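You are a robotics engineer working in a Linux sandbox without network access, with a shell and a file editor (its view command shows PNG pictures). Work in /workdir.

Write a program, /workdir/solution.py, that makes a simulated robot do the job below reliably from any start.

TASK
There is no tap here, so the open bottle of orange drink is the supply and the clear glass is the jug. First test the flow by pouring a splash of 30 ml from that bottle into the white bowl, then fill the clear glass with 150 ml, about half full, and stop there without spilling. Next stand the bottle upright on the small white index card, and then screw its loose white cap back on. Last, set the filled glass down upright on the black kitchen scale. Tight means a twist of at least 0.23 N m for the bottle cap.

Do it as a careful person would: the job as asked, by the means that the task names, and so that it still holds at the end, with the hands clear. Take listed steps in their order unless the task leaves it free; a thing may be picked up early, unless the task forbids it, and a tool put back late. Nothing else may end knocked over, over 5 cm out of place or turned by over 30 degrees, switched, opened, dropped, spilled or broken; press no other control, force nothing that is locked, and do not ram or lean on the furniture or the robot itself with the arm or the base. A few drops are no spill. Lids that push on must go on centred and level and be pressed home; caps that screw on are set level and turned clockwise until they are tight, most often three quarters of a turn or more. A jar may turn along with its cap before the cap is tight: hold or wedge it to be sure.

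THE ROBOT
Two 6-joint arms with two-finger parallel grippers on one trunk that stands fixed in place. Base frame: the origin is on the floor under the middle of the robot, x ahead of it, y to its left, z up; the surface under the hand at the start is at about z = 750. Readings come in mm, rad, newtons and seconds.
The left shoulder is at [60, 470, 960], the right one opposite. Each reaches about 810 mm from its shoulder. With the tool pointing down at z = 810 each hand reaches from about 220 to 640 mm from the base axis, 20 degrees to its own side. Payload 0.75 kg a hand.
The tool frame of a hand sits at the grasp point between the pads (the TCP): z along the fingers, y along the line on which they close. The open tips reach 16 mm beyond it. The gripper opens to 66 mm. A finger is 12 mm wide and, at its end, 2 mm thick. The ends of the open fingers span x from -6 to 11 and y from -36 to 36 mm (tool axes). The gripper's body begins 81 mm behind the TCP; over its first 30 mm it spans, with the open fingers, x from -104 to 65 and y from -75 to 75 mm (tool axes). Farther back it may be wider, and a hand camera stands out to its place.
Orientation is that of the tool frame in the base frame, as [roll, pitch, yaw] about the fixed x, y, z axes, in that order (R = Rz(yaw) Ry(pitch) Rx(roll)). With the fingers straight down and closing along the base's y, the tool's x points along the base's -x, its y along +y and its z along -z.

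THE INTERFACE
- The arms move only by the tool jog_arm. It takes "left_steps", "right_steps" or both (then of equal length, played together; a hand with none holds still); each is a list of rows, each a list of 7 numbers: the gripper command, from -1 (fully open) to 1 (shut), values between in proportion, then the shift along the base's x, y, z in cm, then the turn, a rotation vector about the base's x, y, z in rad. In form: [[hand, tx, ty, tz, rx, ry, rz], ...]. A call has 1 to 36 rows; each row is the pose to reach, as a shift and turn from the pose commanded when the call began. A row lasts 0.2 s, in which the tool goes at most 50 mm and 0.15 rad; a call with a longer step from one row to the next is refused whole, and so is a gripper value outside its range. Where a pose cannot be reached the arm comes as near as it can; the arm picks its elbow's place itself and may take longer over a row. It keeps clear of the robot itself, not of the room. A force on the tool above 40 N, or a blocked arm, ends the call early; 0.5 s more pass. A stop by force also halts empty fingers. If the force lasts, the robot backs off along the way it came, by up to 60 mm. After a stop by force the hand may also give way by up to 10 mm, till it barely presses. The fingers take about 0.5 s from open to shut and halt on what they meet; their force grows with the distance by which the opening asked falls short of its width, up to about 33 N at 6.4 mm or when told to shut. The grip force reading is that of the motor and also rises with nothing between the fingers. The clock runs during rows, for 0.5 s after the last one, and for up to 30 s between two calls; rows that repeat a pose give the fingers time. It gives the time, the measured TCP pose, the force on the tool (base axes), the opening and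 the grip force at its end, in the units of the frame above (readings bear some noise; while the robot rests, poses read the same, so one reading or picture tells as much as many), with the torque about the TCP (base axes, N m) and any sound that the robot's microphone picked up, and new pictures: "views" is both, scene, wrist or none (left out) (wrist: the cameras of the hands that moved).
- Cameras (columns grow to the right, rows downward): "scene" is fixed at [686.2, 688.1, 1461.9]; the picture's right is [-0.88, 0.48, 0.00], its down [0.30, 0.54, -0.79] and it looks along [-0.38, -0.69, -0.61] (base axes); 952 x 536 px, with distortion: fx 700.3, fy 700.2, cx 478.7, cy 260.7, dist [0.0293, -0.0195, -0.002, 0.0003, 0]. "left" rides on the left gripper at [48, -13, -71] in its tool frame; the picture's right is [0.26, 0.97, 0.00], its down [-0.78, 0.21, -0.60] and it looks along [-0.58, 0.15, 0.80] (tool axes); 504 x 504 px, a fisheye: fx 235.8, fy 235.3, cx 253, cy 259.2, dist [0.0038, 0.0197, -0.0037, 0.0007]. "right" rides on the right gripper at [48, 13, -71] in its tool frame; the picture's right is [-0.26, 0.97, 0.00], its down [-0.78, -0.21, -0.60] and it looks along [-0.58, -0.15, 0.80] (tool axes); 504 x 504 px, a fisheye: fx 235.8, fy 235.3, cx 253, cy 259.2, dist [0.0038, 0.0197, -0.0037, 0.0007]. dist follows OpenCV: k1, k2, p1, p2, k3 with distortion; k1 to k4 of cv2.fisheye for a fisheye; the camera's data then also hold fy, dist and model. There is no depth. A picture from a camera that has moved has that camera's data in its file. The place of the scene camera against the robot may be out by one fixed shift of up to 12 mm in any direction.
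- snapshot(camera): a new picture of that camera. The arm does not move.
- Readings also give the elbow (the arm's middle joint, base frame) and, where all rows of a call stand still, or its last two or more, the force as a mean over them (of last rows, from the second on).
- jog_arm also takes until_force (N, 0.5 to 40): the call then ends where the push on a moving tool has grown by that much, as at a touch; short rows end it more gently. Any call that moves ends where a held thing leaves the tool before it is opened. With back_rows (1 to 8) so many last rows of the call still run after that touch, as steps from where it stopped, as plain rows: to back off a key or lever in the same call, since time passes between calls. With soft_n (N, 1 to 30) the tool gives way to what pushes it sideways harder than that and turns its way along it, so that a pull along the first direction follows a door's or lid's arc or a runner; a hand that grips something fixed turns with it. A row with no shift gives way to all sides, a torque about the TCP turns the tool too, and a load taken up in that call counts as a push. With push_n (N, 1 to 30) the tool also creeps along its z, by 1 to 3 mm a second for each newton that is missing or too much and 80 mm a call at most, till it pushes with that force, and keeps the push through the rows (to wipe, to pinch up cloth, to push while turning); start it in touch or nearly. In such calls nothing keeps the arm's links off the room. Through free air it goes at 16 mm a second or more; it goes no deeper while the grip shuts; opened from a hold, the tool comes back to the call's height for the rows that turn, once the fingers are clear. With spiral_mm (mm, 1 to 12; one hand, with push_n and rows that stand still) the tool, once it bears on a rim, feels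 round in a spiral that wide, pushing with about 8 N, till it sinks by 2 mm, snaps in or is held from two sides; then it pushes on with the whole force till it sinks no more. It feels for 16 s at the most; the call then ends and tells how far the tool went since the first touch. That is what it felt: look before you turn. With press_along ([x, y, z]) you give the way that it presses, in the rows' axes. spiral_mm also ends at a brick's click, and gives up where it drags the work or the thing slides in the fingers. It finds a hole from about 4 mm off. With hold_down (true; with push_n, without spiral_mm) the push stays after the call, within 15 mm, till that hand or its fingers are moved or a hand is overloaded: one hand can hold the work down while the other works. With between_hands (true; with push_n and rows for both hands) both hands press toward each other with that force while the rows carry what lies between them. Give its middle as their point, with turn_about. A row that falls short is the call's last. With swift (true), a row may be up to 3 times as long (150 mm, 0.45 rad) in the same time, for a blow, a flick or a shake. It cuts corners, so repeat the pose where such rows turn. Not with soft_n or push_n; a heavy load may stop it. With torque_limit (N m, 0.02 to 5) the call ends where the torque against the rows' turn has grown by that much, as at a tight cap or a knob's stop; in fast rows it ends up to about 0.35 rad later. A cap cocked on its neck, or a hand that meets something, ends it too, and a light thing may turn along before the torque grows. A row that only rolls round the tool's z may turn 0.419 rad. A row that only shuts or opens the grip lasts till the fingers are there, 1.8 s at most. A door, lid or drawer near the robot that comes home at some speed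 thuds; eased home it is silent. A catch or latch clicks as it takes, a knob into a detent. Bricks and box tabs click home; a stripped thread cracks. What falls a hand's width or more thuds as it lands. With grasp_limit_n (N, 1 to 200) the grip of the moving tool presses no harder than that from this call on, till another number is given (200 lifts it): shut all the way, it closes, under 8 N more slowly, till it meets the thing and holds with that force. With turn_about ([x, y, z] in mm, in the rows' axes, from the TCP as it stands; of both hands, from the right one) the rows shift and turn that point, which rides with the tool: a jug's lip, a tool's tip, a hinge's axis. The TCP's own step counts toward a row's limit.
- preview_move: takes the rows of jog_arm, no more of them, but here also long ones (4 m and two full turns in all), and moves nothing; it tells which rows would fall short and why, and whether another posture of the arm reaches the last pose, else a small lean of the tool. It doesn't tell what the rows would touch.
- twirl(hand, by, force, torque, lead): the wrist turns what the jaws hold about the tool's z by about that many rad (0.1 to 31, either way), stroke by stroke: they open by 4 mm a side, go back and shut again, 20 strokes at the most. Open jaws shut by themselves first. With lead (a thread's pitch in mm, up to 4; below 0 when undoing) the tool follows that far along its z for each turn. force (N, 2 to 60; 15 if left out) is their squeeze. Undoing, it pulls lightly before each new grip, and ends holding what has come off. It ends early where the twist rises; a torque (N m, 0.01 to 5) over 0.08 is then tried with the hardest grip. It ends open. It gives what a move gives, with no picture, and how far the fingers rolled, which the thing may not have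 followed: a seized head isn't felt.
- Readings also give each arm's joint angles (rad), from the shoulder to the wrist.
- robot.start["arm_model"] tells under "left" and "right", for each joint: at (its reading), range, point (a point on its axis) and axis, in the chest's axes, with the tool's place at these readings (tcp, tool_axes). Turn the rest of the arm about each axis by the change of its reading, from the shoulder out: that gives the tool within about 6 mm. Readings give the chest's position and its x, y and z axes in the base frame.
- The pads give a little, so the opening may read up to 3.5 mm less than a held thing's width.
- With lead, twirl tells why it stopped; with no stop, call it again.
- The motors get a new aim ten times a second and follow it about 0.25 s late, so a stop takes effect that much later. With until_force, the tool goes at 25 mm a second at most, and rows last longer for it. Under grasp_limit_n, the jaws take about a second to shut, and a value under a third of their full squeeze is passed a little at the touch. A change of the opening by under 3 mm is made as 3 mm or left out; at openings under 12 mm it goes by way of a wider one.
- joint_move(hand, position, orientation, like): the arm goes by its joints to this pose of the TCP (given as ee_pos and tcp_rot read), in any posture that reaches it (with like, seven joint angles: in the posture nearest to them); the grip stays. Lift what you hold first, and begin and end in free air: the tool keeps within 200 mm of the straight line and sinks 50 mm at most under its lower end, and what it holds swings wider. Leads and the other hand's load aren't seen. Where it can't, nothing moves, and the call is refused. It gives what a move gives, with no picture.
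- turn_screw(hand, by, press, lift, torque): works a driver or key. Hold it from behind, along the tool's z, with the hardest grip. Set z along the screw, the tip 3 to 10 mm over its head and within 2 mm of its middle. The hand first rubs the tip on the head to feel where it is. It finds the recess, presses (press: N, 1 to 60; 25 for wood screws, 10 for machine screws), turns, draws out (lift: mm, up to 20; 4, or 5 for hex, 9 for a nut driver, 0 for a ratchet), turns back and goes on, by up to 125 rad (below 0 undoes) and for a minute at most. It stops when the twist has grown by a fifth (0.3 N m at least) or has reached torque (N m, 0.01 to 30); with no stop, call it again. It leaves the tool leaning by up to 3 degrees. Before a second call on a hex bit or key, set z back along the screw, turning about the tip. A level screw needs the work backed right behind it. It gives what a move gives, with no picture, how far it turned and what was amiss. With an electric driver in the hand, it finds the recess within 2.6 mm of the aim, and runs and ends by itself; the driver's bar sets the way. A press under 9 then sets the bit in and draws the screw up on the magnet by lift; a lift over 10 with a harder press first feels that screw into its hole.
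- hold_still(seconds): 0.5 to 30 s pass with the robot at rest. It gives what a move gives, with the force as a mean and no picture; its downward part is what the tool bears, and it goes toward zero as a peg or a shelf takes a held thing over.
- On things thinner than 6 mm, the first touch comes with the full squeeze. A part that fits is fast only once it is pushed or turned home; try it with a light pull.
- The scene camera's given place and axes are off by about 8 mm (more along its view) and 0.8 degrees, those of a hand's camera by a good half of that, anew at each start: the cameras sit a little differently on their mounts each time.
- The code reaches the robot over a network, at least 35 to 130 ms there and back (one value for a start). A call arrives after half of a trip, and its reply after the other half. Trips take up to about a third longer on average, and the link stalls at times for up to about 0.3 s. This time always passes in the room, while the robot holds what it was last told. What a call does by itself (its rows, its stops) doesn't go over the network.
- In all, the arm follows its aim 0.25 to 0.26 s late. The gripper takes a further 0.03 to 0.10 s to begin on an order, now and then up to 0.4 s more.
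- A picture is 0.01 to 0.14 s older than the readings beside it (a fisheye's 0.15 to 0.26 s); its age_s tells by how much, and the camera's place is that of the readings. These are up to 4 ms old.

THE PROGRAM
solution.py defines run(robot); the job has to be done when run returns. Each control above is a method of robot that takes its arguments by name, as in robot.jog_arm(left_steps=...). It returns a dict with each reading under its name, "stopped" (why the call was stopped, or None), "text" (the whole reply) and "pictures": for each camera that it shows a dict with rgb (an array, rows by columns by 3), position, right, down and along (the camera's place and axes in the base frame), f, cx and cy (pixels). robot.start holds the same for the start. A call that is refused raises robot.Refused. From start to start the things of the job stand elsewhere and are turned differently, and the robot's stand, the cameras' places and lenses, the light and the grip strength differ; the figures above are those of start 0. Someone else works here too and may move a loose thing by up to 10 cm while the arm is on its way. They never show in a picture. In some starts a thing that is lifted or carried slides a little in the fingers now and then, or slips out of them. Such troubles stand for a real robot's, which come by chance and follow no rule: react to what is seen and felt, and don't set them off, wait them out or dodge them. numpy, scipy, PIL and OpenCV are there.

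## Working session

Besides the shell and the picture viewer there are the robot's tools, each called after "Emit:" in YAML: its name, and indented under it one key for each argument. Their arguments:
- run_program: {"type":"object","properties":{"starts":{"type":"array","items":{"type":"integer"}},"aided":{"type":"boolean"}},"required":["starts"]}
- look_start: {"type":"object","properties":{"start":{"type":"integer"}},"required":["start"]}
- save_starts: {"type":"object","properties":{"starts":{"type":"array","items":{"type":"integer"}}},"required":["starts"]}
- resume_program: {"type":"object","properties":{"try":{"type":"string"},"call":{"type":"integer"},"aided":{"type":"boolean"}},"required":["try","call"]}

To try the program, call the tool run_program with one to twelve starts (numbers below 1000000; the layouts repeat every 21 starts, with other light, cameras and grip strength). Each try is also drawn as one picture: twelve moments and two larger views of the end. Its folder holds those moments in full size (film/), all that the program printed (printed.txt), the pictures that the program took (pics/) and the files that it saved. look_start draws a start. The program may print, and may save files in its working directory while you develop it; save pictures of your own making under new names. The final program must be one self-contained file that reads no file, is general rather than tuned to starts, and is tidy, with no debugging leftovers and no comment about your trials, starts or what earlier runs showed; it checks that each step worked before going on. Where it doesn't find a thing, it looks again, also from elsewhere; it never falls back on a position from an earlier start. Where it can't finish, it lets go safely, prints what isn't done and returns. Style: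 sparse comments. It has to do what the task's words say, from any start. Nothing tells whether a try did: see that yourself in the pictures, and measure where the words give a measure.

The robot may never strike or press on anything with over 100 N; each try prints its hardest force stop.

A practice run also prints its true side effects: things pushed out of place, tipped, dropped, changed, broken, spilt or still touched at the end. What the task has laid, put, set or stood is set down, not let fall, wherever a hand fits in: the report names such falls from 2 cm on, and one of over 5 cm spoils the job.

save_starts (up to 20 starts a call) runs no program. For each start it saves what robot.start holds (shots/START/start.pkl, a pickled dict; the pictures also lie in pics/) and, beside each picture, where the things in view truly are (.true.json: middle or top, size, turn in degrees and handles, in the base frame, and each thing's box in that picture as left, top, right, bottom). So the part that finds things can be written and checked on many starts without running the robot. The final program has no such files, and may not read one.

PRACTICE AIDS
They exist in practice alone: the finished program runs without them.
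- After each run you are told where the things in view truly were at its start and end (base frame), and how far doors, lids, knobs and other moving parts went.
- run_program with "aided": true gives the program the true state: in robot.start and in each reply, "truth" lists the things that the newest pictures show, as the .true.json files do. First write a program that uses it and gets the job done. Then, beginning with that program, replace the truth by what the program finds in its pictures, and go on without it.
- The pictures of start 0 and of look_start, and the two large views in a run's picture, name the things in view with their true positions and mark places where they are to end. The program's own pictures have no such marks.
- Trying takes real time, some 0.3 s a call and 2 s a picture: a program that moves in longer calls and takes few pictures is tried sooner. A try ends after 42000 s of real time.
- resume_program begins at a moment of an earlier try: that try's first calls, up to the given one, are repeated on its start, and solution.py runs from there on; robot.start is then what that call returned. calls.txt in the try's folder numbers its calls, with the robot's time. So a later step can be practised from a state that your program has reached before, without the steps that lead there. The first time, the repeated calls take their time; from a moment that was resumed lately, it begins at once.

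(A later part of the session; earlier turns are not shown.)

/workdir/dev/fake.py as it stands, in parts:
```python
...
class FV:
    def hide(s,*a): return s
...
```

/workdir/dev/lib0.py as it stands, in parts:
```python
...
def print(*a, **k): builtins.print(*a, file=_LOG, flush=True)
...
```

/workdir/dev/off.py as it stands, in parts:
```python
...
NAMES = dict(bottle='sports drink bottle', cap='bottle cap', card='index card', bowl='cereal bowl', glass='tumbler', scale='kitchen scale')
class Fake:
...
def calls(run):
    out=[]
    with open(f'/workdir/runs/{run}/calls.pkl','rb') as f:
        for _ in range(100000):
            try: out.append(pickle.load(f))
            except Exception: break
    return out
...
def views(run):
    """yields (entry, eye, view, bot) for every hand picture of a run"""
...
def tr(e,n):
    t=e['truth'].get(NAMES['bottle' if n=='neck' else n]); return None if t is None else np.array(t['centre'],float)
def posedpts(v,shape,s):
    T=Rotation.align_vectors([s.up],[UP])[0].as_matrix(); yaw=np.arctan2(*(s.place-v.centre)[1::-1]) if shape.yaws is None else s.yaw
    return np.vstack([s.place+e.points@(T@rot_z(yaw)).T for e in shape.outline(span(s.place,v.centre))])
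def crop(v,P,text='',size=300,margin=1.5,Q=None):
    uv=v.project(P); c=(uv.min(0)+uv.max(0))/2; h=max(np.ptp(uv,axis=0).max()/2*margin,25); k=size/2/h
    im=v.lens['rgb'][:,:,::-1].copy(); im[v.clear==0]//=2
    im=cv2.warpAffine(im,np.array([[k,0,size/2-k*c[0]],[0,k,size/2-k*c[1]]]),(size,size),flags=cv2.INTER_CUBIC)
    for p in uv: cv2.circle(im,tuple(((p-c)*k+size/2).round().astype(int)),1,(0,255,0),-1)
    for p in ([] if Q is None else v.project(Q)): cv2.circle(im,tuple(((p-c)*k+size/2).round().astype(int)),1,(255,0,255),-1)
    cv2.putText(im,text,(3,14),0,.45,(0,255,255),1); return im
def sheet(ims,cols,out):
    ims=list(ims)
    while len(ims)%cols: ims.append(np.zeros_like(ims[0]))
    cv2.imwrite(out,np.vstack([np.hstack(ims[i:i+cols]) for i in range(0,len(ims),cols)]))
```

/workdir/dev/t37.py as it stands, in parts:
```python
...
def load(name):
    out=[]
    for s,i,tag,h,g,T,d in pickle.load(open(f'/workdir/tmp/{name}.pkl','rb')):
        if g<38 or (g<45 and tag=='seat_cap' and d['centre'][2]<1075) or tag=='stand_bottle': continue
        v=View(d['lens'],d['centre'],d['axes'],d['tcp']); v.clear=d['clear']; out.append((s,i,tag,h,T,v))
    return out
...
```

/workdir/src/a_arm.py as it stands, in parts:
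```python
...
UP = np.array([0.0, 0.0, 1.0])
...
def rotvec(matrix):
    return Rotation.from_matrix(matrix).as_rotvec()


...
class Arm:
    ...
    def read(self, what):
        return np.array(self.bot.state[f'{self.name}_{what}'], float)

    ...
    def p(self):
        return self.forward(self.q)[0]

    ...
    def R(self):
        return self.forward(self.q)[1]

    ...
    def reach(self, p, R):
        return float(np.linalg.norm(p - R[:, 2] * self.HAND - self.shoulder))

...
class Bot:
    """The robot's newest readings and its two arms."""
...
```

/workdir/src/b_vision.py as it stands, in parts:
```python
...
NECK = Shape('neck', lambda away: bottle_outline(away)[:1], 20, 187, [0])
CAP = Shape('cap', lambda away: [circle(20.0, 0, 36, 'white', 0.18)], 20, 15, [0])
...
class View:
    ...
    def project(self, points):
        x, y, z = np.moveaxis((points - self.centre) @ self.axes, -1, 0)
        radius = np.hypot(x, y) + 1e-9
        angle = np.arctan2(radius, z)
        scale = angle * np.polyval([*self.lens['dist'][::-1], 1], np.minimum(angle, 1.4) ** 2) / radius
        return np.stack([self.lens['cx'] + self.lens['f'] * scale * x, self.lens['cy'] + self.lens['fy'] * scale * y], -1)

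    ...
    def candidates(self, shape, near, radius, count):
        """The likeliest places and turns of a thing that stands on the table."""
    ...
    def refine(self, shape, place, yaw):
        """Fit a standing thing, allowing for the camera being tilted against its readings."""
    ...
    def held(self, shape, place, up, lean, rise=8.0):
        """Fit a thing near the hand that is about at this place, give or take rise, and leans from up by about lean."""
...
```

View /workdir/tmp/a.png

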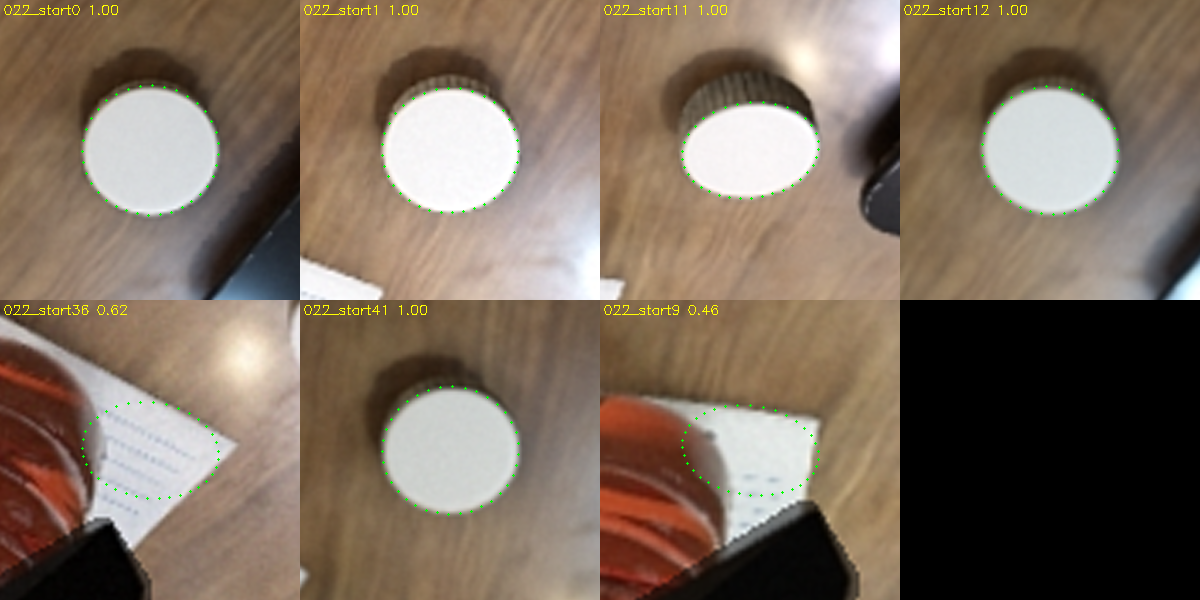

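```bash
cd /workdir; cat > dev/t54.py <<'E'
exec(open('/workdir/dev/off.py').read())
ims=[]
for run,idx in (('022_start36',(146,153)),('022_start9',(139,)),('022_start0',(124,)),('022_start12',(127,))):
    for e,eye,v,b in views(run):
        if e['i'] in idx:
            t=tr(e,'cap'); c=v.candidates(CAP,t+[-15,0,0],130,14)
            print(run,e['i'],'true px',v.project(t+UP*7).round(),[(v.project(k[0]).round().astype(int).tolist(),round(v.refine(CAP,*k).score,2)) for k in c])
            g=max((v.refine(CAP,t+[dx,dy,dz],0) for dx in (-15,-7,0) for dy in (-8,0,8) for dz in (7,15,22)),key=lambda f:f.score)
            print('  direct',g.score,g.level-t)
            ims.append(crop(v,posedpts(v,CAP,g),f'{run} {g.score:.2f}',margin=2.2))
sheet(ims,5,'tmp/a.png')
E
python3 dev/t54.py
```

```text
022_start36 146 true px [245. 172.] [([126, 199], np.float64(0.04)), ([140, 219], np.float64(0.08)), ([143, 205], np.float64(0.09)), ([137, 202], np.float64(0.33)), ([184, 208], np.float64(0.62)), ([174, 208], np.float64(0.24)), ([116, 215], np.float64(0.03)), ([128, 217], np.float64(0.32)), ([177, 204], np.float64(0.21)), ([98, 194], np.float64(0.02)), ([142, 199], np.float64(0.09)), ([136, 216], np.float64(0.06)), ([123, 216], np.float64(0.04)), ([128, 179], np.float64(0.01))]
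  direct 0.641358100536209 [-2.73  0.13  7.72]
022_start36 153 true px [247. 170.] [([148, 203], np.float64(0.07)), ([148, 218], np.float64(0.05)), ([144, 198], np.float64(0.08)), ([133, 215], np.float64(0.1)), ([122, 213], np.float64(0.03)), ([139, 217], np.float64(0.41)), ([111, 169], np.float64(0.55)), ([133, 198], np.float64(0.09)), ([182, 203], np.float64(0.28)), ([131, 204], np.float64(0.03)), ([101, 191], np.float64(0.02)), ([138, 196], np.float64(0.09)), ([128, 215], np.float64(0.02)), ([128, 199], np.float64(0.03))]
  direct 0.6670369159111026 [-1.95 -1.52  8.53]
022_start9 139 true px [245. 174.] [([121, 220], np.float64(0.28)), ([127, 220], np.float64(0.29)), ([162, 205], np.float64(0.46)), ([122, 231], np.float64(0.08)), ([133, 222], np.float64(0.27)), ([397, 129], np.float64(0.0)), ([162, 210], np.float64(0.47)), ([128, 229], np.float64(0.08)), ([116, 219], np.float64(0.35)), ([402, 127], np.float64(0.0)), ([392, 131], np.float64(0.0)), ([156, 204], np.float64(0.42)), ([242, 171], np.float64(0.74)), ([136, 227], np.float64(0.12))]
  direct 0.7448251129878051 [-2.25 -4.4   7.56]
022_start0 124 true px [257. 200.] [([266, 200], np.float64(0.69)), ([365, 310], np.float64(0.05)), ([35, 209], np.float64(0.15)), ([51, 233], np.float64(0.07)), ([54, 242], np.float64(0.08)), ([59, 188], np.float64(0.0)), ([27, 217], np.float64(0.03)), ([375, 309], np.float64(0.04)), ([112, 219], np.float64(0.49)), ([48, 224], np.float64(0.08)), ([387, 315], np.float64(0.02)), ([85, 243], np.float64(0.03)), ([100, 224], np.float64(0.19)), ([46, 247], np.float64(0.03))]
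  direct 0.6901973110427592 [-3.19  2.24 10.91]
022_start12 127 true px [243. 215.] [([243, 210], np.float64(0.76)), ([60, 242], np.float64(0.16)), ([108, 237], np.float64(0.01)), ([61, 221], np.float64(0.11)), ([46, 244], np.float64(0.16)), ([67, 234], np.float64(0.11)), ([70, 249], np.float64(0.18)), ([41, 219], np.float64(0.2)), ([74, 239], np.float64(0.14)), ([57, 232], np.float64(0.12)), ([81, 196], np.float64(0.0)), ([33, 234], np.float64(0.18)), ([50, 221], np.float64(0.09)), ([49, 276], np.float64(0.03))]
  direct 0.7631830789876518 [-3.31 -4.02  8.33]
```

View /workdir/tmp/a.png

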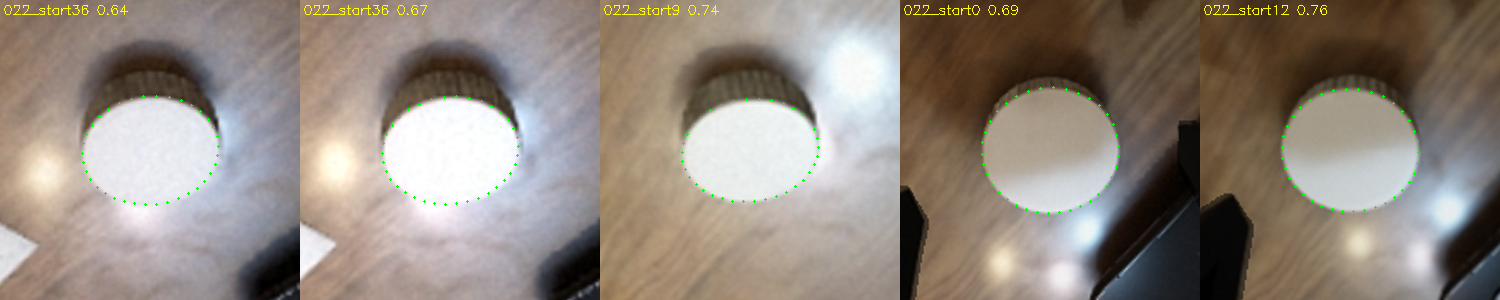

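```bash
cd /workdir; cat > dev/t55.py <<'E'
exec(open('/workdir/dev/off.py').read())
np.set_printoptions(precision=2)
for run in sys.argv[1:]:
    f=Fake.__new__(Fake); f.start=pickle.load(open(f'/workdir/runs/{run}/start.pkl','rb')); b=Bot(f); a=b.right; print(run); last=None; tot=0
    for i,e in enumerate(calls(run)):
        b.state.update(e)
        if e['tag'] in('tighten_cap','tighten') and e['control']=='jog_arm':
            if 36<a.opening<44:
                if last is not None: tot-=rotvec(a.R@last.T)[2]
                T=a.read('wrist_torque'); c,bo=e['truth'][NAMES['cap']],e['truth'][NAMES['bottle']]
                print(i,'tot %.2f'%tot,'pitch %.2f'%np.arcsin(-a.R[2,2]),'r %.0f'%a.reach(a.p,a.R),'z %.0f'%a.p[2],'F',a.read('ft_force').round(),'T',T,'Ttool %.2f'%(-T@a.R[:,2]),'g',a.opening,e['right_grip_force'],'L',b.left.opening,'Lt',b.left.read('wrist_torque'),'cap',c['yaw'],bo['yaw'],(e['stopped'] or '')[:12])
                last=a.R
            else: last=None
E
python3 dev/t55.py 022_start11 022_start0 021_start49 021_start56 021_start32 | cut -c1-200
```

```text
022_start11
399 tot 0.00 pitch 0.99 r 514 z 965 F [ 2. -0. -2.] T [ 0.28 -0.22  0.17] Ttool -0.01 g 39.7 25.2 L 56.8 Lt [ 0.02 -0.03 -0.03] cap -130.0 174.0 
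408 tot 0.00 pitch 0.99 r 542 z 974 F [-8. -2.  1.] T [-0.29 -0.13 -0.09] Ttool 0.03 g 39.7 25.2 L 56.5 Lt [-0.01 -0.11  0.01] cap -130.0 174.0 
409 tot 1.41 pitch 0.98 r 514 z 965 F [-14. -12.   4.] T [ 0.33 -0.11  0.22] Ttool -0.00 g 39.7 24.4 L 56.0 Lt [-0.03 -0.08 -0.07] cap 150.0 174.0 
410 tot 1.42 pitch 0.99 r 515 z 965 F [-7. -7. -0.] T [ 0.4  -0.22  0.22] Ttool -0.04 g 39.7 25.2 L 56.0 Lt [ 0.04 -0.05 -0.02] cap 149.0 174.0 
416 tot 1.42 pitch 0.99 r 541 z 973 F [5. 0. 8.] T [-0.26  0.43  0.31] Ttool 0.05 g 40.0 25.5 L 56.0 Lt [-0.03 -0.05 -0.04] cap 149.0 174.0 
417 tot 2.82 pitch 0.99 r 516 z 965 F [-14. -12.   2.] T [ 0.44 -0.14  0.21] Ttool -0.07 g 40.0 24.1 L 55.7 Lt [-0.02 -0.11  0.  ] cap 69.0 174.0 
418 tot 2.83 pitch 0.99 r 516 z 965 F [-1. -3. -3.] T [ 0.44 -0.19  0.23] Ttool -0.05 g 40.0 25.5 L 55.7 Lt [ 0.01  0.03 -0.06] cap 68.0 174.0 
424 tot 2.83 pitch 0.98 r 541 z 970 F [-4. -1.  1.] T [ 0.04 -0.28 -0.21] Ttool -0.03 g 40.0 24.7 L 55.7 Lt [ 0.04 -0.04 -0.01] cap 68.0 174.0 
425 tot 4.25 pitch 0.99 r 514 z 961 F [-14. -12.   1.] T [ 0.59 -0.06  0.21] Ttool -0.15 g 40.0 24.4 L 55.7 Lt [ 0.07 -0.05 -0.05] cap -12.0 174.0 
426 tot 4.25 pitch 0.99 r 515 z 962 F [-6. -7. -7.] T [ 0.41 -0.34  0.33] Ttool 0.04 g 40.0 24.8 L 55.7 Lt [ 0.04  0.05 -0.1 ] cap -13.0 174.0 
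433 tot 4.25 pitch 0.98 r 542 z 972 F [-12.  -3.   0.] T [-0.03 -0.11 -0.04] Ttool 0.03 g 40.0 25.0 L 55.7 Lt [ 0.01 -0.09 -0.05] cap -13.0 174.0 
434 tot 4.40 pitch 0.97 r 528 z 971 F [16.  3. 35.] T [0.07 0.34 0.42] Ttool 0.15 g 40.0 24.7 L 55.4 Lt [-0.16 -0.17  0.  ] cap -21.0 174.0 
435 tot 4.52 pitch 0.97 r 520 z 971 F [13.  2. 34.] T [0.02 0.39 0.52] Ttool 0.23 g 40.0 25.0 L 55.1 Lt [-0.01  0.03 -0.32] cap -27.0 174.0 
436 tot 4.63 pitch 0.97 r 511 z 969 F [10.  1. 33.] T [-0.1   0.33  0.62] Ttool 0.38 g 40.0 24.7 L 55.1 Lt [-0.13 -0.02 -0.34] cap -33.0 174.0 
437 tot 4.75 pitch 0.97 r 505 z 968 F [12.  3. 35.] T [-0.13  0.34  0.6 ] Ttool 0.40 g 40.0 25.3 L 55.1 Lt [-0.06  0.03 -0.42] cap -39.0 174.0 
438 tot 4.87 pitch 0.98 r 500 z 965 F [12.  5. 33.] T [-0.17  0.45  0.53] Ttool 0.34 g 40.0 25.0 L 55.1 Lt [-0.12  0.04 -0.29] cap -40.0 174.0 
439 tot 4.97 pitch 0.98 r 497 z 963 F [12.  6. 30.] T [-0.16  0.28  0.73] Ttool 0.59 g 39.7 23.9 L 55.1 Lt [-0.11 -0.03 -0.49] cap -41.0 174.0 
440 tot 5.09 pitch 0.99 r 496 z 961 F [12.  5. 28.] T [-0.19  0.33  0.71] Ttool 0.60 g 39.7 24.3 L 55.1 Lt [-0.07 -0.13 -0.55] cap -41.0 174.0 
441 tot 5.09 pitch 0.99 r 497 z 961 F [-5. -2.  0.] T [ 0.44 -0.09  0.37] Ttool 0.12 g 39.7 24.3 L 55.4 Lt [ 0.11  0.06 -0.47] cap -41.0 174.0 
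022_start0
232 tot 0.00 pitch 1.45 r 511 z 969 F [-5. -4. -3.] T [ 0.21 -0.31 -0.01] Ttool -0.01 g 40.0 33.1 L 55.1 Lt [-0.03 -0.18  0.04] cap -129.0 -14.0 
241 tot 0.00 pitch 1.45 r 528 z 966 F [-6. -3.  1.] T [ 0.13 -0.02 -0.03] Ttool -0.02 g 40.3 33.1 L 55.1 Lt [ 0.03 -0.18  0.04] cap -129.0 -14.0 
242 tot 1.41 pitch 1.45 r 512 z 965 F [14.  7. 14.] T [0.34 0.63 0.02] Ttool -0.05 g 40.0 33.1 L 52.5 Lt [ 0.   -0.22  0.17] cap 150.0 -14.0 
243 tot 1.41 pitch 1.45 r 512 z 966 F [-9. -6. -8.] T [ 0.43 -0.41  0.04] Ttool 0.03 g 40.0 32.6 L 51.4 Lt [0.13 0.06 0.01] cap 150.0 -14.0 
249 tot 1.41 pitch 1.45 r 528 z 967 F [5. 2. 8.] T [-0.06  0.22 -0.03] Ttool -0.06 g 40.0 33.3 L 54.8 Lt [ 0.03 -0.12  0.04] cap 150.0 -14.0 
250 tot 2.81 pitch 1.46 r 513 z 966 F [11.  5. 14.] T [0.42 0.67 0.05] Ttool -0.03 g 40.0 32.5 L 53.3 Lt [-0.01 -0.07  0.11] cap 70.0 -14.0 
251 tot 2.82 pitch 1.46 r 513 z 966 F [-1. -2. -4.] T [ 0.76 -0.12  0.  ] Ttool -0.06 g 40.0 32.2 L 54.4 Lt [ 0.34  0.26 -0.13] cap 70.0 -14.0 
258 tot 2.82 pitch 1.45 r 529 z 967 F [-4. -2.  4.] T [-0.14 -0.29 -0.04] Ttool -0.01 g 39.6 32.8 L 54.8 Lt [ 0.02 -0.05  0.01] cap 69.0 -14.0 
259 tot 4.22 pitch 1.46 r 511 z 965 F [ 7.  2. 11.] T [0.56 0.56 0.06] Ttool -0.03 g 40.0 33.0 L 54.8 Lt [ 0.14 -0.01 -0.04] cap -12.0 -14.0 
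260 tot 4.23 pitch 1.46 r 511 z 965 F [ 5.  3. -0.] T [ 0.21  0.03 -0.01] Ttool -0.03 g 39.6 33.0 L 54.0 Lt [ 0.02 -0.2   0.08] cap -12.0 -14.0 
267 tot 4.23 pitch 1.45 r 528 z 965 F [-5. -3.  4.] T [-0.17 -0.15  0.  ] Ttool 0.01 g 39.6 33.0 L 54.4 Lt [ 0.03 -0.08  0.01] cap -12.0 -14.0 
268 tot 4.38 pitch 1.45 r 525 z 965 F [-15.  -8.  -7.] T [ 0.3  -0.57 -0.12] Ttool -0.04 g 39.6 32.8 L 52.9 Lt [ 0.25  0.35 -0.12] cap -20.0 -14.0 stopped in r
269 tot 4.38 pitch 1.45 r 525 z 965 F [-13.  -7.  -7.] T [ 0.26 -0.51 -0.09] Ttool -0.02 g 39.6 33.2 L 54.0 Lt [-0.06 -0.04  0.09] cap -20.0 -14.0 
276 tot 4.38 pitch 1.45 r 528 z 967 F [ 9.  3. 12.] T [-0.27  0.55  0.05] Ttool -0.02 g 40.0 32.6 L 53.6 Lt [-0.13 -0.14  0.03] cap -21.0 -14.0 
277 tot 4.49 pitch 1.45 r 526 z 966 F [-9. -4. -6.] T [ 0.13 -0.55 -0.17] Ttool -0.10 g 40.0 32.4 L 53.6 Lt [ 0.17  0.05 -0.02] cap -27.0 -14.0 stopped in r
278 tot 4.49 pitch 1.45 r 527 z 966 F [-10.  -4.  -6.] T [ 0.17 -0.49 -0.18] Ttool -0.11 g 40.0 33.1 L 53.6 Lt [-0.02 -0.16  0.06] cap -27.0 -14.0 
285 tot 4.49 pitch 1.45 r 528 z 966 F [-18.  -9.  -0.] T [ 0.19 -0.43 -0.09] Ttool -0.03 g 40.0 33.1 L 53.6 Lt [-0.12 -0.14  0.08] cap -27.0 -14.0 
286 tot 4.59 pitch 1.45 r 525 z 966 F [-17.  -9. -10.] T [ 0.3  -0.54 -0.13] Ttool -0.06 g 40.0 33.1 L 53.6 Lt [0.14 0.1  0.06] cap -33.0 -14.0 stopped in r
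287 tot 4.59 pitch 1.45 r 525 z 966 F [-18. -10.  -9.] T [ 0.24 -0.47 -0.15] Ttool -0.09 g 40.0 33.2 L 53.6 Lt [-0.04 -0.02  0.07] cap -33.0 -14.0 
297 tot 4.59 pitch 1.45 r 526 z 967 F [12.  6.  0.] T [-0.2  -0.06 -0.02] Ttool -0.02 g 40.0 33.0 L 53.6 Lt [-0.04 -0.1   0.02] cap -33.0 -14.0 
298 tot 4.69 pitch 1.45 r 524 z 967 F [-12.  -7.  -1.] T [ 0.25 -0.44 -0.04] Ttool 0.02 g 40.0 32.7 L 53.3 Lt [ 0.09  0.08 -0.01] cap -39.0 -14.0 stopped in r
299 tot 4.69 pitch 1.45 r 524 z 967 F [-12.  -6.  -0.] T [ 0.22 -0.35  0.  ] Ttool 0.05 g 40.0 33.5 L 53.3 Lt [-0.11 -0.04 -0.05] cap -39.0 -14.0 
021_start49
521 tot 0.00 pitch 0.75 r 517 z 956 F [-6. -3.  2.] T [-0.22  0.14  0.02] Ttool -0.08 g 40.1 33.0 L 56.7 Lt [ 0.03 -0.14 -0.05] cap -110.0 22.0 
522 tot 1.28 pitch 0.72 r 469 z 968 F [-10. -11.  12.] T [ 0.14 -0.37  0.36] Ttool 0.21 g 39.9 33.2 L 55.9 Lt [ 0.01 -0.09 -0.07] cap 178.0 23.0 
528 tot 1.28 pitch 0.75 r 516 z 957 F [-6. -1.  5.] T [-0.14 -0.02  0.02] Ttool 0.03 g 40.1 33.0 L 55.4 Lt [-0.05 -0.2  -0.07] cap 179.0 23.0 
529 tot 2.55 pitch 0.72 r 470 z 970 F [-12. -12.  12.] T [ 0.11 -0.37  0.39] Ttool 0.25 g 39.9 32.2 L 54.8 Lt [-0.06 -0.15 -0.05] cap 108.0 23.0 
535 tot 2.55 pitch 0.75 r 517 z 955 F [-6. -2.  5.] T [-0.09 -0.22 -0.25] Ttool -0.01 g 39.9 32.9 L 54.4 Lt [-0.05 -0.14  0.02] cap 108.0 24.0 
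021_start56
508 tot 0.00 pitch 1.31 r 515 z 962 F [-17. -10.   1.] T [ 0.26 -0.42 -0.06] Ttool 0.05 g 40.0 32.3 L 54.0 Lt [-0.08 -0.13  0.02] cap -99.0 -103.0 
509 tot 1.37 pitch 1.30 r 500 z 966 F [-10.  -8.   6.] T [-0.1  -0.45  0.13] Ttool 0.17 g 39.9 33.2 L 53.7 Lt [ 0.05  0.03 -0.15] cap -178.0 -103.0 
515 tot 1.37 pitch 1.31 r 514 z 961 F [-3. -2.  6.] T [ 0.01 -0.07 -0.05] Ttool -0.03 g 40.0 33.2 L 53.7 Lt [-0.09 -0.09  0.04] cap -178.0 -103.0 
516 tot 2.75 pitch 1.30 r 499 z 966 F [-12.  -8.   5.] T [-0.15 -0.5   0.08] Ttool 0.14 g 39.9 32.3 L 53.4 Lt [-0.07 -0.08 -0.05] cap 102.0 -103.0 
523 tot 2.75 pitch 1.31 r 516 z 960 F [-2. -3.  6.] T [-0.4   0.54  0.14] Ttool -0.01 g 39.8 32.7 L 53.4 Lt [ 0.02 -0.08 -0.01] cap 102.0 -103.0 
524 tot 4.14 pitch 1.30 r 501 z 964 F [-10.  -9.   4.] T [ 0.06 -0.56  0.16] Ttool 0.16 g 39.7 32.9 L 53.2 Lt [-0.06 -0.04 -0.03] cap 22.0 -103.0 
530 tot 4.14 pitch 1.31 r 516 z 961 F [ 8.  4. 11.] T [-0.31  0.54  0.1 ] Ttool -0.04 g 39.7 33.2 L 53.2 Lt [-0.01 -0.03 -0.06] cap 22.0 -103.0 
531 tot 5.49 pitch 1.30 r 498 z 964 F [-14. -10.  18.] T [ 0.27 -0.32  0.75] Ttool 0.67 g 40.0 33.0 L 45.7 Lt [-0.24 -0.17 -0.46] cap -45.0 -139.0 
542 tot 5.49 pitch 1.31 r 506 z 960 F [ 2.  0. -1.] T [ 0.35 -0.28 -0.12] Ttool -0.05 g 40.0 33.3 L 51.8 Lt [-0.29 -0.18  0.15] cap -45.0 -139.0 
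543 tot 6.83 pitch 1.32 r 491 z 954 F [-12. -12.  12.] T [ 0.46 -0.25  0.91] Ttool 0.78 g 39.2 31.1 L 49.9 Lt [-0.21 -0.27 -0.47] cap -54.0 -148.0 
021_start32
```

```bash
cd /workdir; for s in 0 1 11 12 41; do echo == $s; grep -h "ring-cap\|off_neck\|held seat_cap\|^lower.*r \[" runs/022_start$s/log.txt | grep -v "held seat_cap cap" | sed -n '1,200p' | awk '/ring-cap/{p=1} p' | cut -c1-130 | sed 's/bottle\[.*//; s/ axis.*//' | head -24; done
```

```text
== 0
  ring-cap [  0.6  -1.4 -51.1] true [ -1.   -2.  -50.5]
lower[952, 3] True 271.6 r [ 474.  -198.6  977.4] F [15, 10, 8] Tz -0.04 g 40.0 
  held seat_cap neck 0.73 at [ 5.6 -4.6 37.6]
  off_neck [-2.1 -5.2  0. ] true [ -3.   -5.  -32.5] cap[474,-201,964]y-130t0 
lower[946, 3] True 283.1 r [ 472.  -203.   977.5] F [10, 6, 2] Tz -0.03 g 40.0 
  held seat_cap neck 0.43 at [-0.3  3.4 37.8]
  off_neck [3.  3.8 0. ] true [  0.    0.  -32.5] cap[472,-206,964]y-130t1 
lower[945, 3] True 295.6 r [ 472.8 -200.1  977.4] F [2, -1, -1] Tz -0.01 g 40.0 
  held seat_cap neck 0.73 at [ 5.2 -4.6 37.6]
  off_neck [-1.1 -5.1  0. ] true [ -1.   -4.  -32.5] cap[473,-202,964]y-130t0 
lower[947, 3] True 306.2 r [ 473.  -205.2  978.3] F [-14, -9, -7] Tz -0.04 g 40.0 
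  held seat_cap neck 0.73 at [ 5.5  1.2 37.7]
  off_neck [-1.8  0.6  0. ] true [ -2.    2.  -32.5] cap[474,-208,964]y-130t1 
lower[945, 3] True 319.0 r [ 471.4 -203.3  977.8] F [7, 5, 2] Tz 0.01 g 40.0 
  held seat_cap neck 0.66 at [ 3.8 -0.5 37.5]
  off_neck [ 1.2 -0.6  0. ] true [  0.   -1.  -32.5] cap[472,-205,964]y-130t1 
lower[946, 3] True 335.2 r [ 472.1 -203.8  968.5] F [-3, -2, -4] Tz -0.0 g 40.0 
== 1
  ring-cap [ -1.4  -0.7 -43.1] true [ -2.   -2.  -41.5]
lower[945, 3] True 275.9 r [ 479.7 -190.3  977.4] F [-12, -9, -6] Tz -0.03 g 39.8 
  held seat_cap neck 0.75 at [ 9.3 -5.7 37.6]
  off_neck [-0.9 -6.1  0. ] true [ -1.   -6.  -32.5] cap[480,-192,964]y-120t0 
lower[946, 3] True 287.6 r [ 479.9 -195.6  976.7] F [0, -1, 0] Tz -0.04 g 39.8 
  held seat_cap neck 0.68 at [ 6.5 -0.1 37.6]
  off_neck [ 1.5 -0.1  0. ] true [  0.   -1.  -31.5] cap[480,-197,963]y-120t2 
lower[949, 3] True 303.6 r [ 481.5 -196.1  971.9] F [0, 1, 0] Tz -0.04 g 39.8 
  held seat_cap neck 0.3 at [15.7  9.1 34.1]
  off_neck [-0.  0.  0.] true [ -2.    0.  -27.5] cap[481,-198,959]y-119t14 
lower[941, 3] True 315.7 r [ 482.2 -196.7  972.1] F [5, 4, 3] Tz -0.03 g 39.8 
lower[733] True 360.2 r [ 379.3 -138.5  775.3] F [-3, -3, -2] Tz -0.04 g 39.8 
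  held seat_cap neck 0.82 at [13.9 -1.9 54.9]
  held seat_cap neck 0.78 at [11.9  1.1 47.8]
  ring-cap [ -0.    0.8 -42.3] true [ -1.    1.  -44.5]
lower[948, 3] True 438.5 r [ 480.2 -192.3  978. ] F [-2, 0, -2] Tz -0.01 g 40.0 
  held seat_cap neck 0.75 at [10.7 -3.5 38.5]
  off_neck [ 0.  -3.7  0. ] true [ -2.   -4.  -32.5] cap[481,-194,964]y-109t0 
lower[947, 3] True 451.9 r [ 480.5 -195.9  969.4] F [12, 8, 5] Tz -0.02 g 40.0 
== 11
  ring-cap [ -1.   -1.8 -46.1] true [ -4.   -2.  -45.5]
lower[947, 3] True 290.3 r [ 552.  -161.4  975.5] F [1, 0, -1] Tz 0.02 g 40.0 
  held seat_cap neck 0.86 at [21.6 -7.1 34.2]
  off_neck [-2.7 -6.9  0. ] true [ -6.   -7.  -32.5] cap[557,-157,964]y-124t0 
lower[945, 3] True 302.7 r [ 548.8 -168.3  975.4] F [-1, -2, -3] Tz 0.02 g 40.0 
  held seat_cap neck 0.75 at [19.3  0.3 36.1]
  off_neck [1.3 0.6 0. ] true [ -2.    0.  -31.5] cap[554,-164,964]y-124t2 
lower[945, 3] True 314.5 r [ 551.2 -167.8  975.1] F [-3, -4, -5] Tz 0.02 g 40.0 
  held seat_cap neck 0.87 at [23.3 -1.2 32.4]
  off_neck [-1.8 -1.2  0. ] true [ -5.   -1.  -32.5] cap[556,-163,964]y-123t1 
lower[945, 3] True 325.6 r [ 549.3 -170.4  974.3] F [-8, -8, -4] Tz -0.01 g 40.0 
  held seat_cap neck 0.82 at [21.2  2.5 34.5]
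  off_neck [1.1 2.5 0. ] true [ -3.    2.  -32.5] cap[555,-166,964]y-123t1 
lower[943, 3] True 336.8 r [ 551.1 -167.   974.4] F [-1, -2, -3] Tz 0.02 g 40.0 
  held seat_cap neck 0.87 at [23.6 -2.8 32.2]
  off_neck [-1.  -2.8  0. ] true [ -4.   -2.  -32.5] cap[556,-162,964]y-123t1 
lower[944, 3] True 348.2 r [ 548.8 -170.4  974.2] F [-1, -3, -3] Tz 0.07 g 40.0 
  held seat_cap neck 0.71 at [21.7  0.4 34.1]
  off_neck [1.2 0.4 0. ] true [ -2.    1.  -32.5] cap[554,-165,964]y-123t2 
lower[942, 3] True 361.4 r [ 550.  -171.4  974.1] F [-1, -1, -3] Tz 0.04 g 40.0 
  held seat_cap neck 0.78 at [23.2  1.4 32.4]
  off_neck [0.7 1.3 0. ] true [ -3.    2.  -32.5] cap[555,-166,964]y-122t2 
lower[944, 3] True 373.8 r [ 550.3 -168.1  973.7] F [4, 3, 0] Tz 0.05 g 40.0 
  held seat_cap neck 0.86 at [24.2 -2.2 31.6]
== 12
  ring-cap [ -1.2  -0.7 -34.2] true [ -2.   -2.  -34.5]
lower[937, 3] True 274.3 r [ 458.3 -238.2  976.3] F [-8, -4, -7] Tz 0.02 g 40.0 
  held seat_cap neck 0.73 at [ 5.7 -4.6 36.8]
  off_neck [-1.7 -4.7  0. ] true [ -2.   -6.  -32.5] cap[459,-238,964]y-137t1 
lower[945, 3] True 289.6 r [ 456.6 -243.3  966.7] F [0, 1, -3] Tz 0.01 g 39.9 
== 41
  ring-cap [ -1.1  -0.8 -41.3] true [ -4.   -2.  -44.5]
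lower[948, 3] True 310.3 r [ 460.4 -229.5  978.1] F [-7, -4, -5] Tz -0.01 g 39.6 
  held seat_cap neck 0.73 at [ 7.4 -5.5 38.8]
  off_neck [-1.9 -6.   0. ] true [ -5.   -7.  -32.5] cap[458,-227,965]y-102t1 
lower[947, 3] True 321.7 r [ 457.8 -236.5  977.6] F [-1, 0, -3] Tz 0.02 g 39.6 
  held seat_cap neck 0.66 at [ 4.8  0.9 38.5]
  off_neck [0.6 0.7 0. ] true [ -3.    0.  -31.5] cap[456,-234,964]y-102t1 
lower[947, 3] True 332.9 r [ 458.3 -235.6  977.7] F [5, 3, 1] Tz 0.01 g 39.6 
  held seat_cap neck 0.66 at [ 4.8  0.7 38.3]
  off_neck [1.2 0.6 0. ] true [ -3.   -1.  -32.5] cap[457,-233,965]y-102t2 
lower[946, 3] True 344.2 r [ 459.4 -234.6  976.2] F [2, 1, -2] Tz -0.02 g 39.6 
  held seat_cap neck 0.68 at [ 5.6 -0.9 38.2]
  off_neck [ 1.  -1.2  0. ] true [ -3.   -2.  -31.5] cap[458,-231,964]y-101t4 
lower[946, 3] True 354.7 r [ 461.2 -236.6  976.3] F [-10, -6, -6] Tz -0.01 g 39.6 
  held seat_cap neck 0.77 at [ 7.2  0.4 40.1]
  off_neck [-1.9 -0.   0. ] true [ -4.    0.  -31.5] cap[459,-233,964]y-101t4 
lower[945, 3] True 367.0 r [ 458.7 -236.   977.8] F [1, 0, -2] Tz 0.01 g 39.6 
  held seat_cap neck 0.68 at [ 5.8  0.1 39.2]
  off_neck [ 1.6 -0.1  0. ] true [ -2.   -1.  -33.5] cap[457,-232,966]y-101t3 
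lower[947, 3] True 380.2 r [ 460.7 -236.1  975.3] F [0, 0, -2] Tz 0.02 g 39.6 
  held seat_cap neck 0.71 at [ 7.5 -0.4 38.5]
  off_neck [ 1.2 -0.8  0. ] true [ -4.   -1.  -30.5] cap[459,-232,963]y-101t4 
lower[944, 3] True 394.3 r [ 460.  -235.2  970. ] F [0, 1, 0] Tz -0.02 g 39.6 
```

```bash
cd /workdir; grep -ln "spiral" dev/* old/* -r 2>/dev/null; grep -l "spiral" runs/*/calls.txt 2>/dev/null | head; grep -h "spiral" dev/*.py | cut -c1-260 | head -5; grep -h -i "spiral\|felt\|sank" runs/*/printed.txt runs/*/log.txt 2>/dev/null | cut -c1-300 | head
```

```text
old/src_019/c_job.py
old/src_020/d_job.py
  spiral t: 226.8 | left_ee_pos: [523.8, -124.1, 931.0] | left_tcp_rot: [2.47, -1.515, -0.14] | left_ft_force: [-1.7, 1.7, 8.0] | left_mean force: [-2.08, 1.26, 7.21] | left_wrist_torque: [0.23, 0.18, -0.18] | left_grip_width: 48.5 | left_grip_force: 32.7 | left_joint angles: [0.942, 1.005, 0.0, 1.0
STOP 334.1 seat_cap stopped in row 3 (right hand): it sank and bears again, or is held from two sides; the commanded pose is now t
  spiral 424] | right_elbow: [200.0, -386.8, 1218.9] | right joints allow a turn about the tool's z of: [2.618, -3.491] | the right tool went since the first touch: [-3.3, -0.7, -7.2] | chest position: [-0.0, 0.0, 959.9] | chest axes: [[1.0, 0.0, 0.0001], [0.0, 1.0, 0.0], [-0.0001, 0.0, 1.0]] | stop
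STOP 306.4 seat_cap stopped in row 3 (right hand): it sank and bears again, or is held from two sides; the commanded pose is now t
  spiral 0.447] | right_elbow: [201.2, -374.1, 1214.2] | right joints allow a turn about the tool's z of: [2.618, -3.491] | the right tool went since the first touch: [2.4, 1.1, -5.1] | chest position: [-0.1, 0.1, 960.2] | chest axes: [[1.0, 0.0, 0.0001], [0.0, 1.0, 0.0], [-0.0001, 0.0, 1.0]] | stop
  spiral 0.3, 0.02] | right_grip_width: 40.0 | right_grip_force: 32.0 | right_joint angles: [0.518, 0.271, 0.0, 1.497, 0.026, 1.295, 0.429] | right_elbow: [180.2, -402.2, 1233.0] | right joints allow a turn about the tool's z of: [2.618, -3.491] | the right tool went since the first touch: [0.6, -1.
```

```bash
cd /workdir; grep -h "ring-cap\|off_neck\|^lower.*r \[" runs/022_start11/log.txt | sed 's/bottle\[.*//' | cut -c1-120 | tail -22; cat > dev/t56.py <<'E'
exec(open('/workdir/dev/off.py').read())
ims=[]
for run in ('022_start11','022_start41','022_start0'):
    n=0
    for e,eye,v,b in views(run):
        if e['tag']=='seat_cap' and eye.arm.p[2]<980 and n<4:
            n+=1; a=eye.arm; top=a.p-a.R@[-5,0,-10]*0
            c=v.held(CAP,a.p+a.R@[5,0,10]*[1,1,0]+UP*(12+(a.R@[11,0,16])[2]),UP,0.03)
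            s=v.hide(c.place,c.up,(21,0),(21,-15)).held(NECK,c.place-32.5*c.up,c.up,0.01,0.3)
            ims.append(crop(v,posedpts(v,NECK,s),f"{run} {(s.place+32.5*c.up-c.place).round(1)} {(tr(e,'bottle')-tr(e,'cap'))[:2]}",size=400,margin=1.9,Q=posedpts(v,CAP,c)))
sheet(ims,4,'tmp/a.png')
E
python3 dev/t56.py
```

```text
  off_neck [-1.  -2.8  0. ] true [ -4.   -2.  -32.5] cap[556,-162,964]y-123t1 
lower[944, 3] True 348.2 r [ 548.8 -170.4  974.2] F [-1, -3, -3] Tz 0.07 g 40.0 
  off_neck [1.2 0.4 0. ] true [ -2.    1.  -32.5] cap[554,-165,964]y-123t2 
lower[942, 3] True 361.4 r [ 550.  -171.4  974.1] F [-1, -1, -3] Tz 0.04 g 40.0 
  off_neck [0.7 1.3 0. ] true [ -3.    2.  -32.5] cap[555,-166,964]y-122t2 
lower[944, 3] True 373.8 r [ 550.3 -168.1  973.7] F [4, 3, 0] Tz 0.05 g 40.0 
  off_neck [-0.4 -2.4  0. ] true [ -4.   -2.  -32.5] cap[556,-163,964]y-122t1 
lower[943, 3] True 385.1 r [ 548.  -170.6  973.4] F [1, 1, 0] Tz 0.02 g 40.0 
  off_neck [ 0.8 -0.3  0. ] true [ -2.   -1.  -32.5] cap[554,-164,964]y-121t1 
lower[942, 3] True 395.4 r [ 551.  -172.5  973.3] F [4, 3, 0] Tz 0.04 g 40.0 
  off_neck [-1.9  1.2  0. ] true [ -5.    1.  -32.5] cap[557,-166,964]y-121t1 
lower[943, 3] True 406.9 r [ 546.1 -169.7  973.7] F [-4, -4, -6] Tz -0.05 g 40.0 
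  off_neck [ 4.1 -1.5  0. ] true [  1.   -1.  -32.5] cap[551,-163,964]y-120t1 
lower[944, 3] True 421.6 r [ 550.9 -171.6  972.9] F [3, 1, -2] Tz -0.06 g 40.0 
  off_neck [-2.3  0.8  0. ] true [ -5.    1.  -32.5] cap[557,-165,964]y-120t0 
lower[738] True 476.6 r [430.2 -95.1 769. ] F [5, 5, -1] Tz 0.07 g 40.0 
  ring-cap [ -0.9   0.5 -42.1] true [ -4.    1.  -42.5]
lower[942, 3] True 564.8 r [ 550.2 -161.8  973.9] F [6, 5, 2] Tz 0.05 g 39.7 
  off_neck [-1.9 -8.   0. ] true [ -3.   -7.  -32.5] cap[556,-157,964]y-131t0 
lower[944, 3] True 579.3 r [ 549.7 -170.2  974.1] F [-9, -7, -6] Tz 0.07 g 39.7 
  off_neck [-1.3  1.4  0. ] true [ -3.    1.  -33.5] cap[556,-166,965]y-131t1 
lower[943, 3] True 593.8 r [ 547.7 -168.6  964.9] F [1, 0, -2] Tz -0.0 g 39.7 
```

View /workdir/tmp/a.png

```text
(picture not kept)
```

```bash
cd /workdir; grep -n -B12 -A14 "spiral" old/src_020/d_job.py | cut -c1-170; for f in runs/019*/log.txt runs/020*/log.txt; do if grep -q spiral $f; then echo == $f; grep -h "spiral\|SEAT\|seated\|STROKE\|TROUBLE" $f | sed 's/.*the right tool went since the first touch: \(\[[^]]*\]\).*/spiral \1/' | cut -c1-170 | head -8; fi; done
```

```text
341-    def seat_cap(self, ring):
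342-        """Set the cap onto the neck, where its top is 23 mm above the ring; on the lip it would be 32."""
343-        arm, hold = self.right, self.hold
344-        pitch = np.arcsin(-hold.origin[1][2, 2])
345-        first, last = self.stroke_yaws(pitch, ring)
346-        R = hold.upright(tool(last, pitch))
347-        self.approach(arm, BOTTLE, lambda place: (-R @ [25, 0, 75], R), [(0, 0)])
348-        for _ in range(4):
349-            seated = self.over_neck(hold.upright(R)) + 25
350-            above = arm.p
351-            arm.lower(above[2] - 32, 3.0)
352-            if hold.place[2] > seated:
353:                arm.send([arm.aim] * 3, push_n=8, spiral_mm=4, press_along=[0, 0, -1])
354-                arm.aim, arm.aim_known = arm.q, False
355-            if hold.place[2] < seated:
356-                return first - last
357-            arm.line(above, step=6)
358-        raise Trouble('the cap did not go onto the neck')
359-
360-    def tighten_cap(self, stroke):
361-        """Turn the cap stroke by stroke. The hand's error differs between the two ends of a stroke, so both are measured."""
362-        arm, end, final = self.right, self.hold.place, self.right.R
363-        initial = rot_z(stroke) @ final
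364-        top, shift, turned = end, None, 0.0
365-        for _ in range(int(10 / stroke) + 3):
366-            arm.release(58)
367-            arm.line(arm.p + UP * 18, step=10, within=6)
== runs/019_start24/log.txt
  spiral t: 226.8 | left_ee_pos: [523.8, -124.1, 931.0] | left_tcp_rot: [2.47, -1.515, -0.14] | left_ft_force: [-1.7, 1.7, 8.0] | left_mean force: [-2.08, 1.26, 7.21] | l
== runs/020_start41/log.txt
spiral [-3.3, -0.7, -7.2]
== runs/020_start43/log.txt
spiral [2.4, 1.1, -5.1]
== runs/020_start54/log.txt
spiral [0.6, -1.3, -0.6]
```

```bash
cd /workdir; for s in 41 43 54; do echo == $s; grep -h -B3 -A5 "spiral" runs/020_start$s/log.txt | sed 's/.*the right tool went since the first touch: \(\[[^]]*\]\).*/spiral \1/' | cut -c1-200 | head -14; done; grep -h "spiral" runs/020_start43/log.txt | head -1 | sed 's/.*stopped/stopped/' | cut -c1-400; grep -h "spiral" runs/020_start54/log.txt | head -1 | sed 's/.*first touch/first touch/' | cut -c1-600
```

```text
== 41
  ring z 940.5 cap z 979.3 true [ 3.  -1.  38.5]
lower[952, 3] True 320.6 r [ 467.  -227.2  977.5] F [7, 2, 3] Tz -0.0 g 39.6 bottle[458,-225,855]y-12t1 cap[463,-225,964]y-96t2
STOP 334.1 seat_cap stopped in row 3 (right hand): it sank and bears again, or is held from two sides; the commanded pose is now t
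spiral [-3.3, -0.7, -7.2]
set_opening[58]  336.1 r [ 463.4 -227.2  969.7] F [-3, -2, -2] Tz 0.01 g 57.6 bottle[458,-226,854]y-11t1 cap[459,-225,957]y-95t8
  held tighten_cap cap 0.86 at [ 8.7  0.2 23.7] axis [ -4.    1.2 -57.1]
set_opening[0]  347.1 r [ 458.1 -225.7  967.4] F [17, 9, 2] Tz 0.08 g 39.6 bottle[457,-226,854]y-11t0 cap[457,-226,955]y-95t0
stroke 1.39 Tv 0.09 354.1 r [ 461.1 -227.8  965.7] F [2, 1, 11] Tz -0.11 g 39.6 bottle[458,-226,854]y-11t0 cap[458,-225,954]y-174t0 card[473,-246,751]y152t0
set_opening[58]  356.1 r [ 461.2 -228.2  965.7] F [2, 2, 2] Tz 0.0 g 57.6 bottle[458,-226,854]y-11t0 cap[458,-226,954]y-174t0
== 43
  ring z 942.15 cap z 981.82 true [ 0.   0.  43.5]
lower[955, 3] True 291.8 r [ 471.  -200.8  976.1] F [3, 2, 0] Tz -0.02 g 40.0 bottle[467,-204,854]y80t0 cap[470,-203,964]y-102t0
STOP 306.4 seat_cap stopped in row 3 (right hand): it sank and bears again, or is held from two sides; the commanded pose is now t
spiral [2.4, 1.1, -5.1]
set_opening[58]  308.0 r [ 474.5 -199.   971.4] F [-1, 0, 0] Tz -0.03 g 57.9 bottle[469,-204,855]y81t1 cap[472,-202,960]y-102t17
  held tighten_cap cap 0.62 at [14.7  1.5 17.2] axis [ -4.1   0.9 -57.1]
set_opening[0]  319.8 r [ 470.  -204.   977.9] F [14, 8, 0] Tz 0.02 g 40.2 bottle[468,-204,854]y81t0 cap[470,-203,960]y-102t11
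stroke 1.37 Tv 0.44 327.9 r [ 468.8 -197.5  974.9] F [-15, -10, 0] Tz -0.39 g 40.0 bottle[473,-198,854]y85t0 cap[473,-199,957]y-180t6 card[480,-200,751]y-90t0
set_opening[58]  329.5 r [ 470.4 -198.9  972.7] F [-12, -8, -1] Tz 0.01 g 57.9 bottle[473,-198,854]y85t0 cap[473,-199,957]y-180t6
== 54
  held seat_cap neck 0.75 at [ 6.1  1.  41.9] axis [ -0.7  -1.5 -57.3]
  ring z 936.11 cap z 974.48 true [ 3.   0.  34.5]
lower[946, 3] True 293.6 r [ 445.  -242.6  975.9] F [0, 1, 0] Tz 0.01 g 40.0 bottle[441,-243,854]y-106t0 cap[445,-243,964]y-136t1
spiral [0.6, -1.3, -0.6]
  held seat_cap cap 0.87 at [ 3.9 -0.3  5.7] axis [ -3.9  -0.9 -57.2]
  held seat_cap neck 0.68 at [ 6.7  0.9 25.1] axis [ -3.9  -0.9 -57.2]
  ring z 942.38 cap z 961.95 true [-1.   0.  25.5]
lower[936, 3] True 321.5 r [ 441.4 -242.4  964.6] F [-6, -6, -1] Tz -0.03 g 40.3 bottle[442,-244,854]y-102t0 cap[442,-243,955]y-135t1
set_opening[58]  323.0 r [ 440.  -240.8  964.5] F [-4, -3, -1] Tz -0.06 g 58.1 bottle[442,-244,854]y-102t0 cap[441,-243,955]y-135t0
stopped in row 3 (right hand): it sank and bears again, or is held from two sides; the commanded pose is now the measured one
first touch: [0.6, -1.3, -0.6] | chest position: [-0.4, 0.1, 959.9] | chest axes: [[1.0, 0.0, 0.0003], [0.0, 1.0, -0.0001], [-0.0003, 0.0001, 1.0]]
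```

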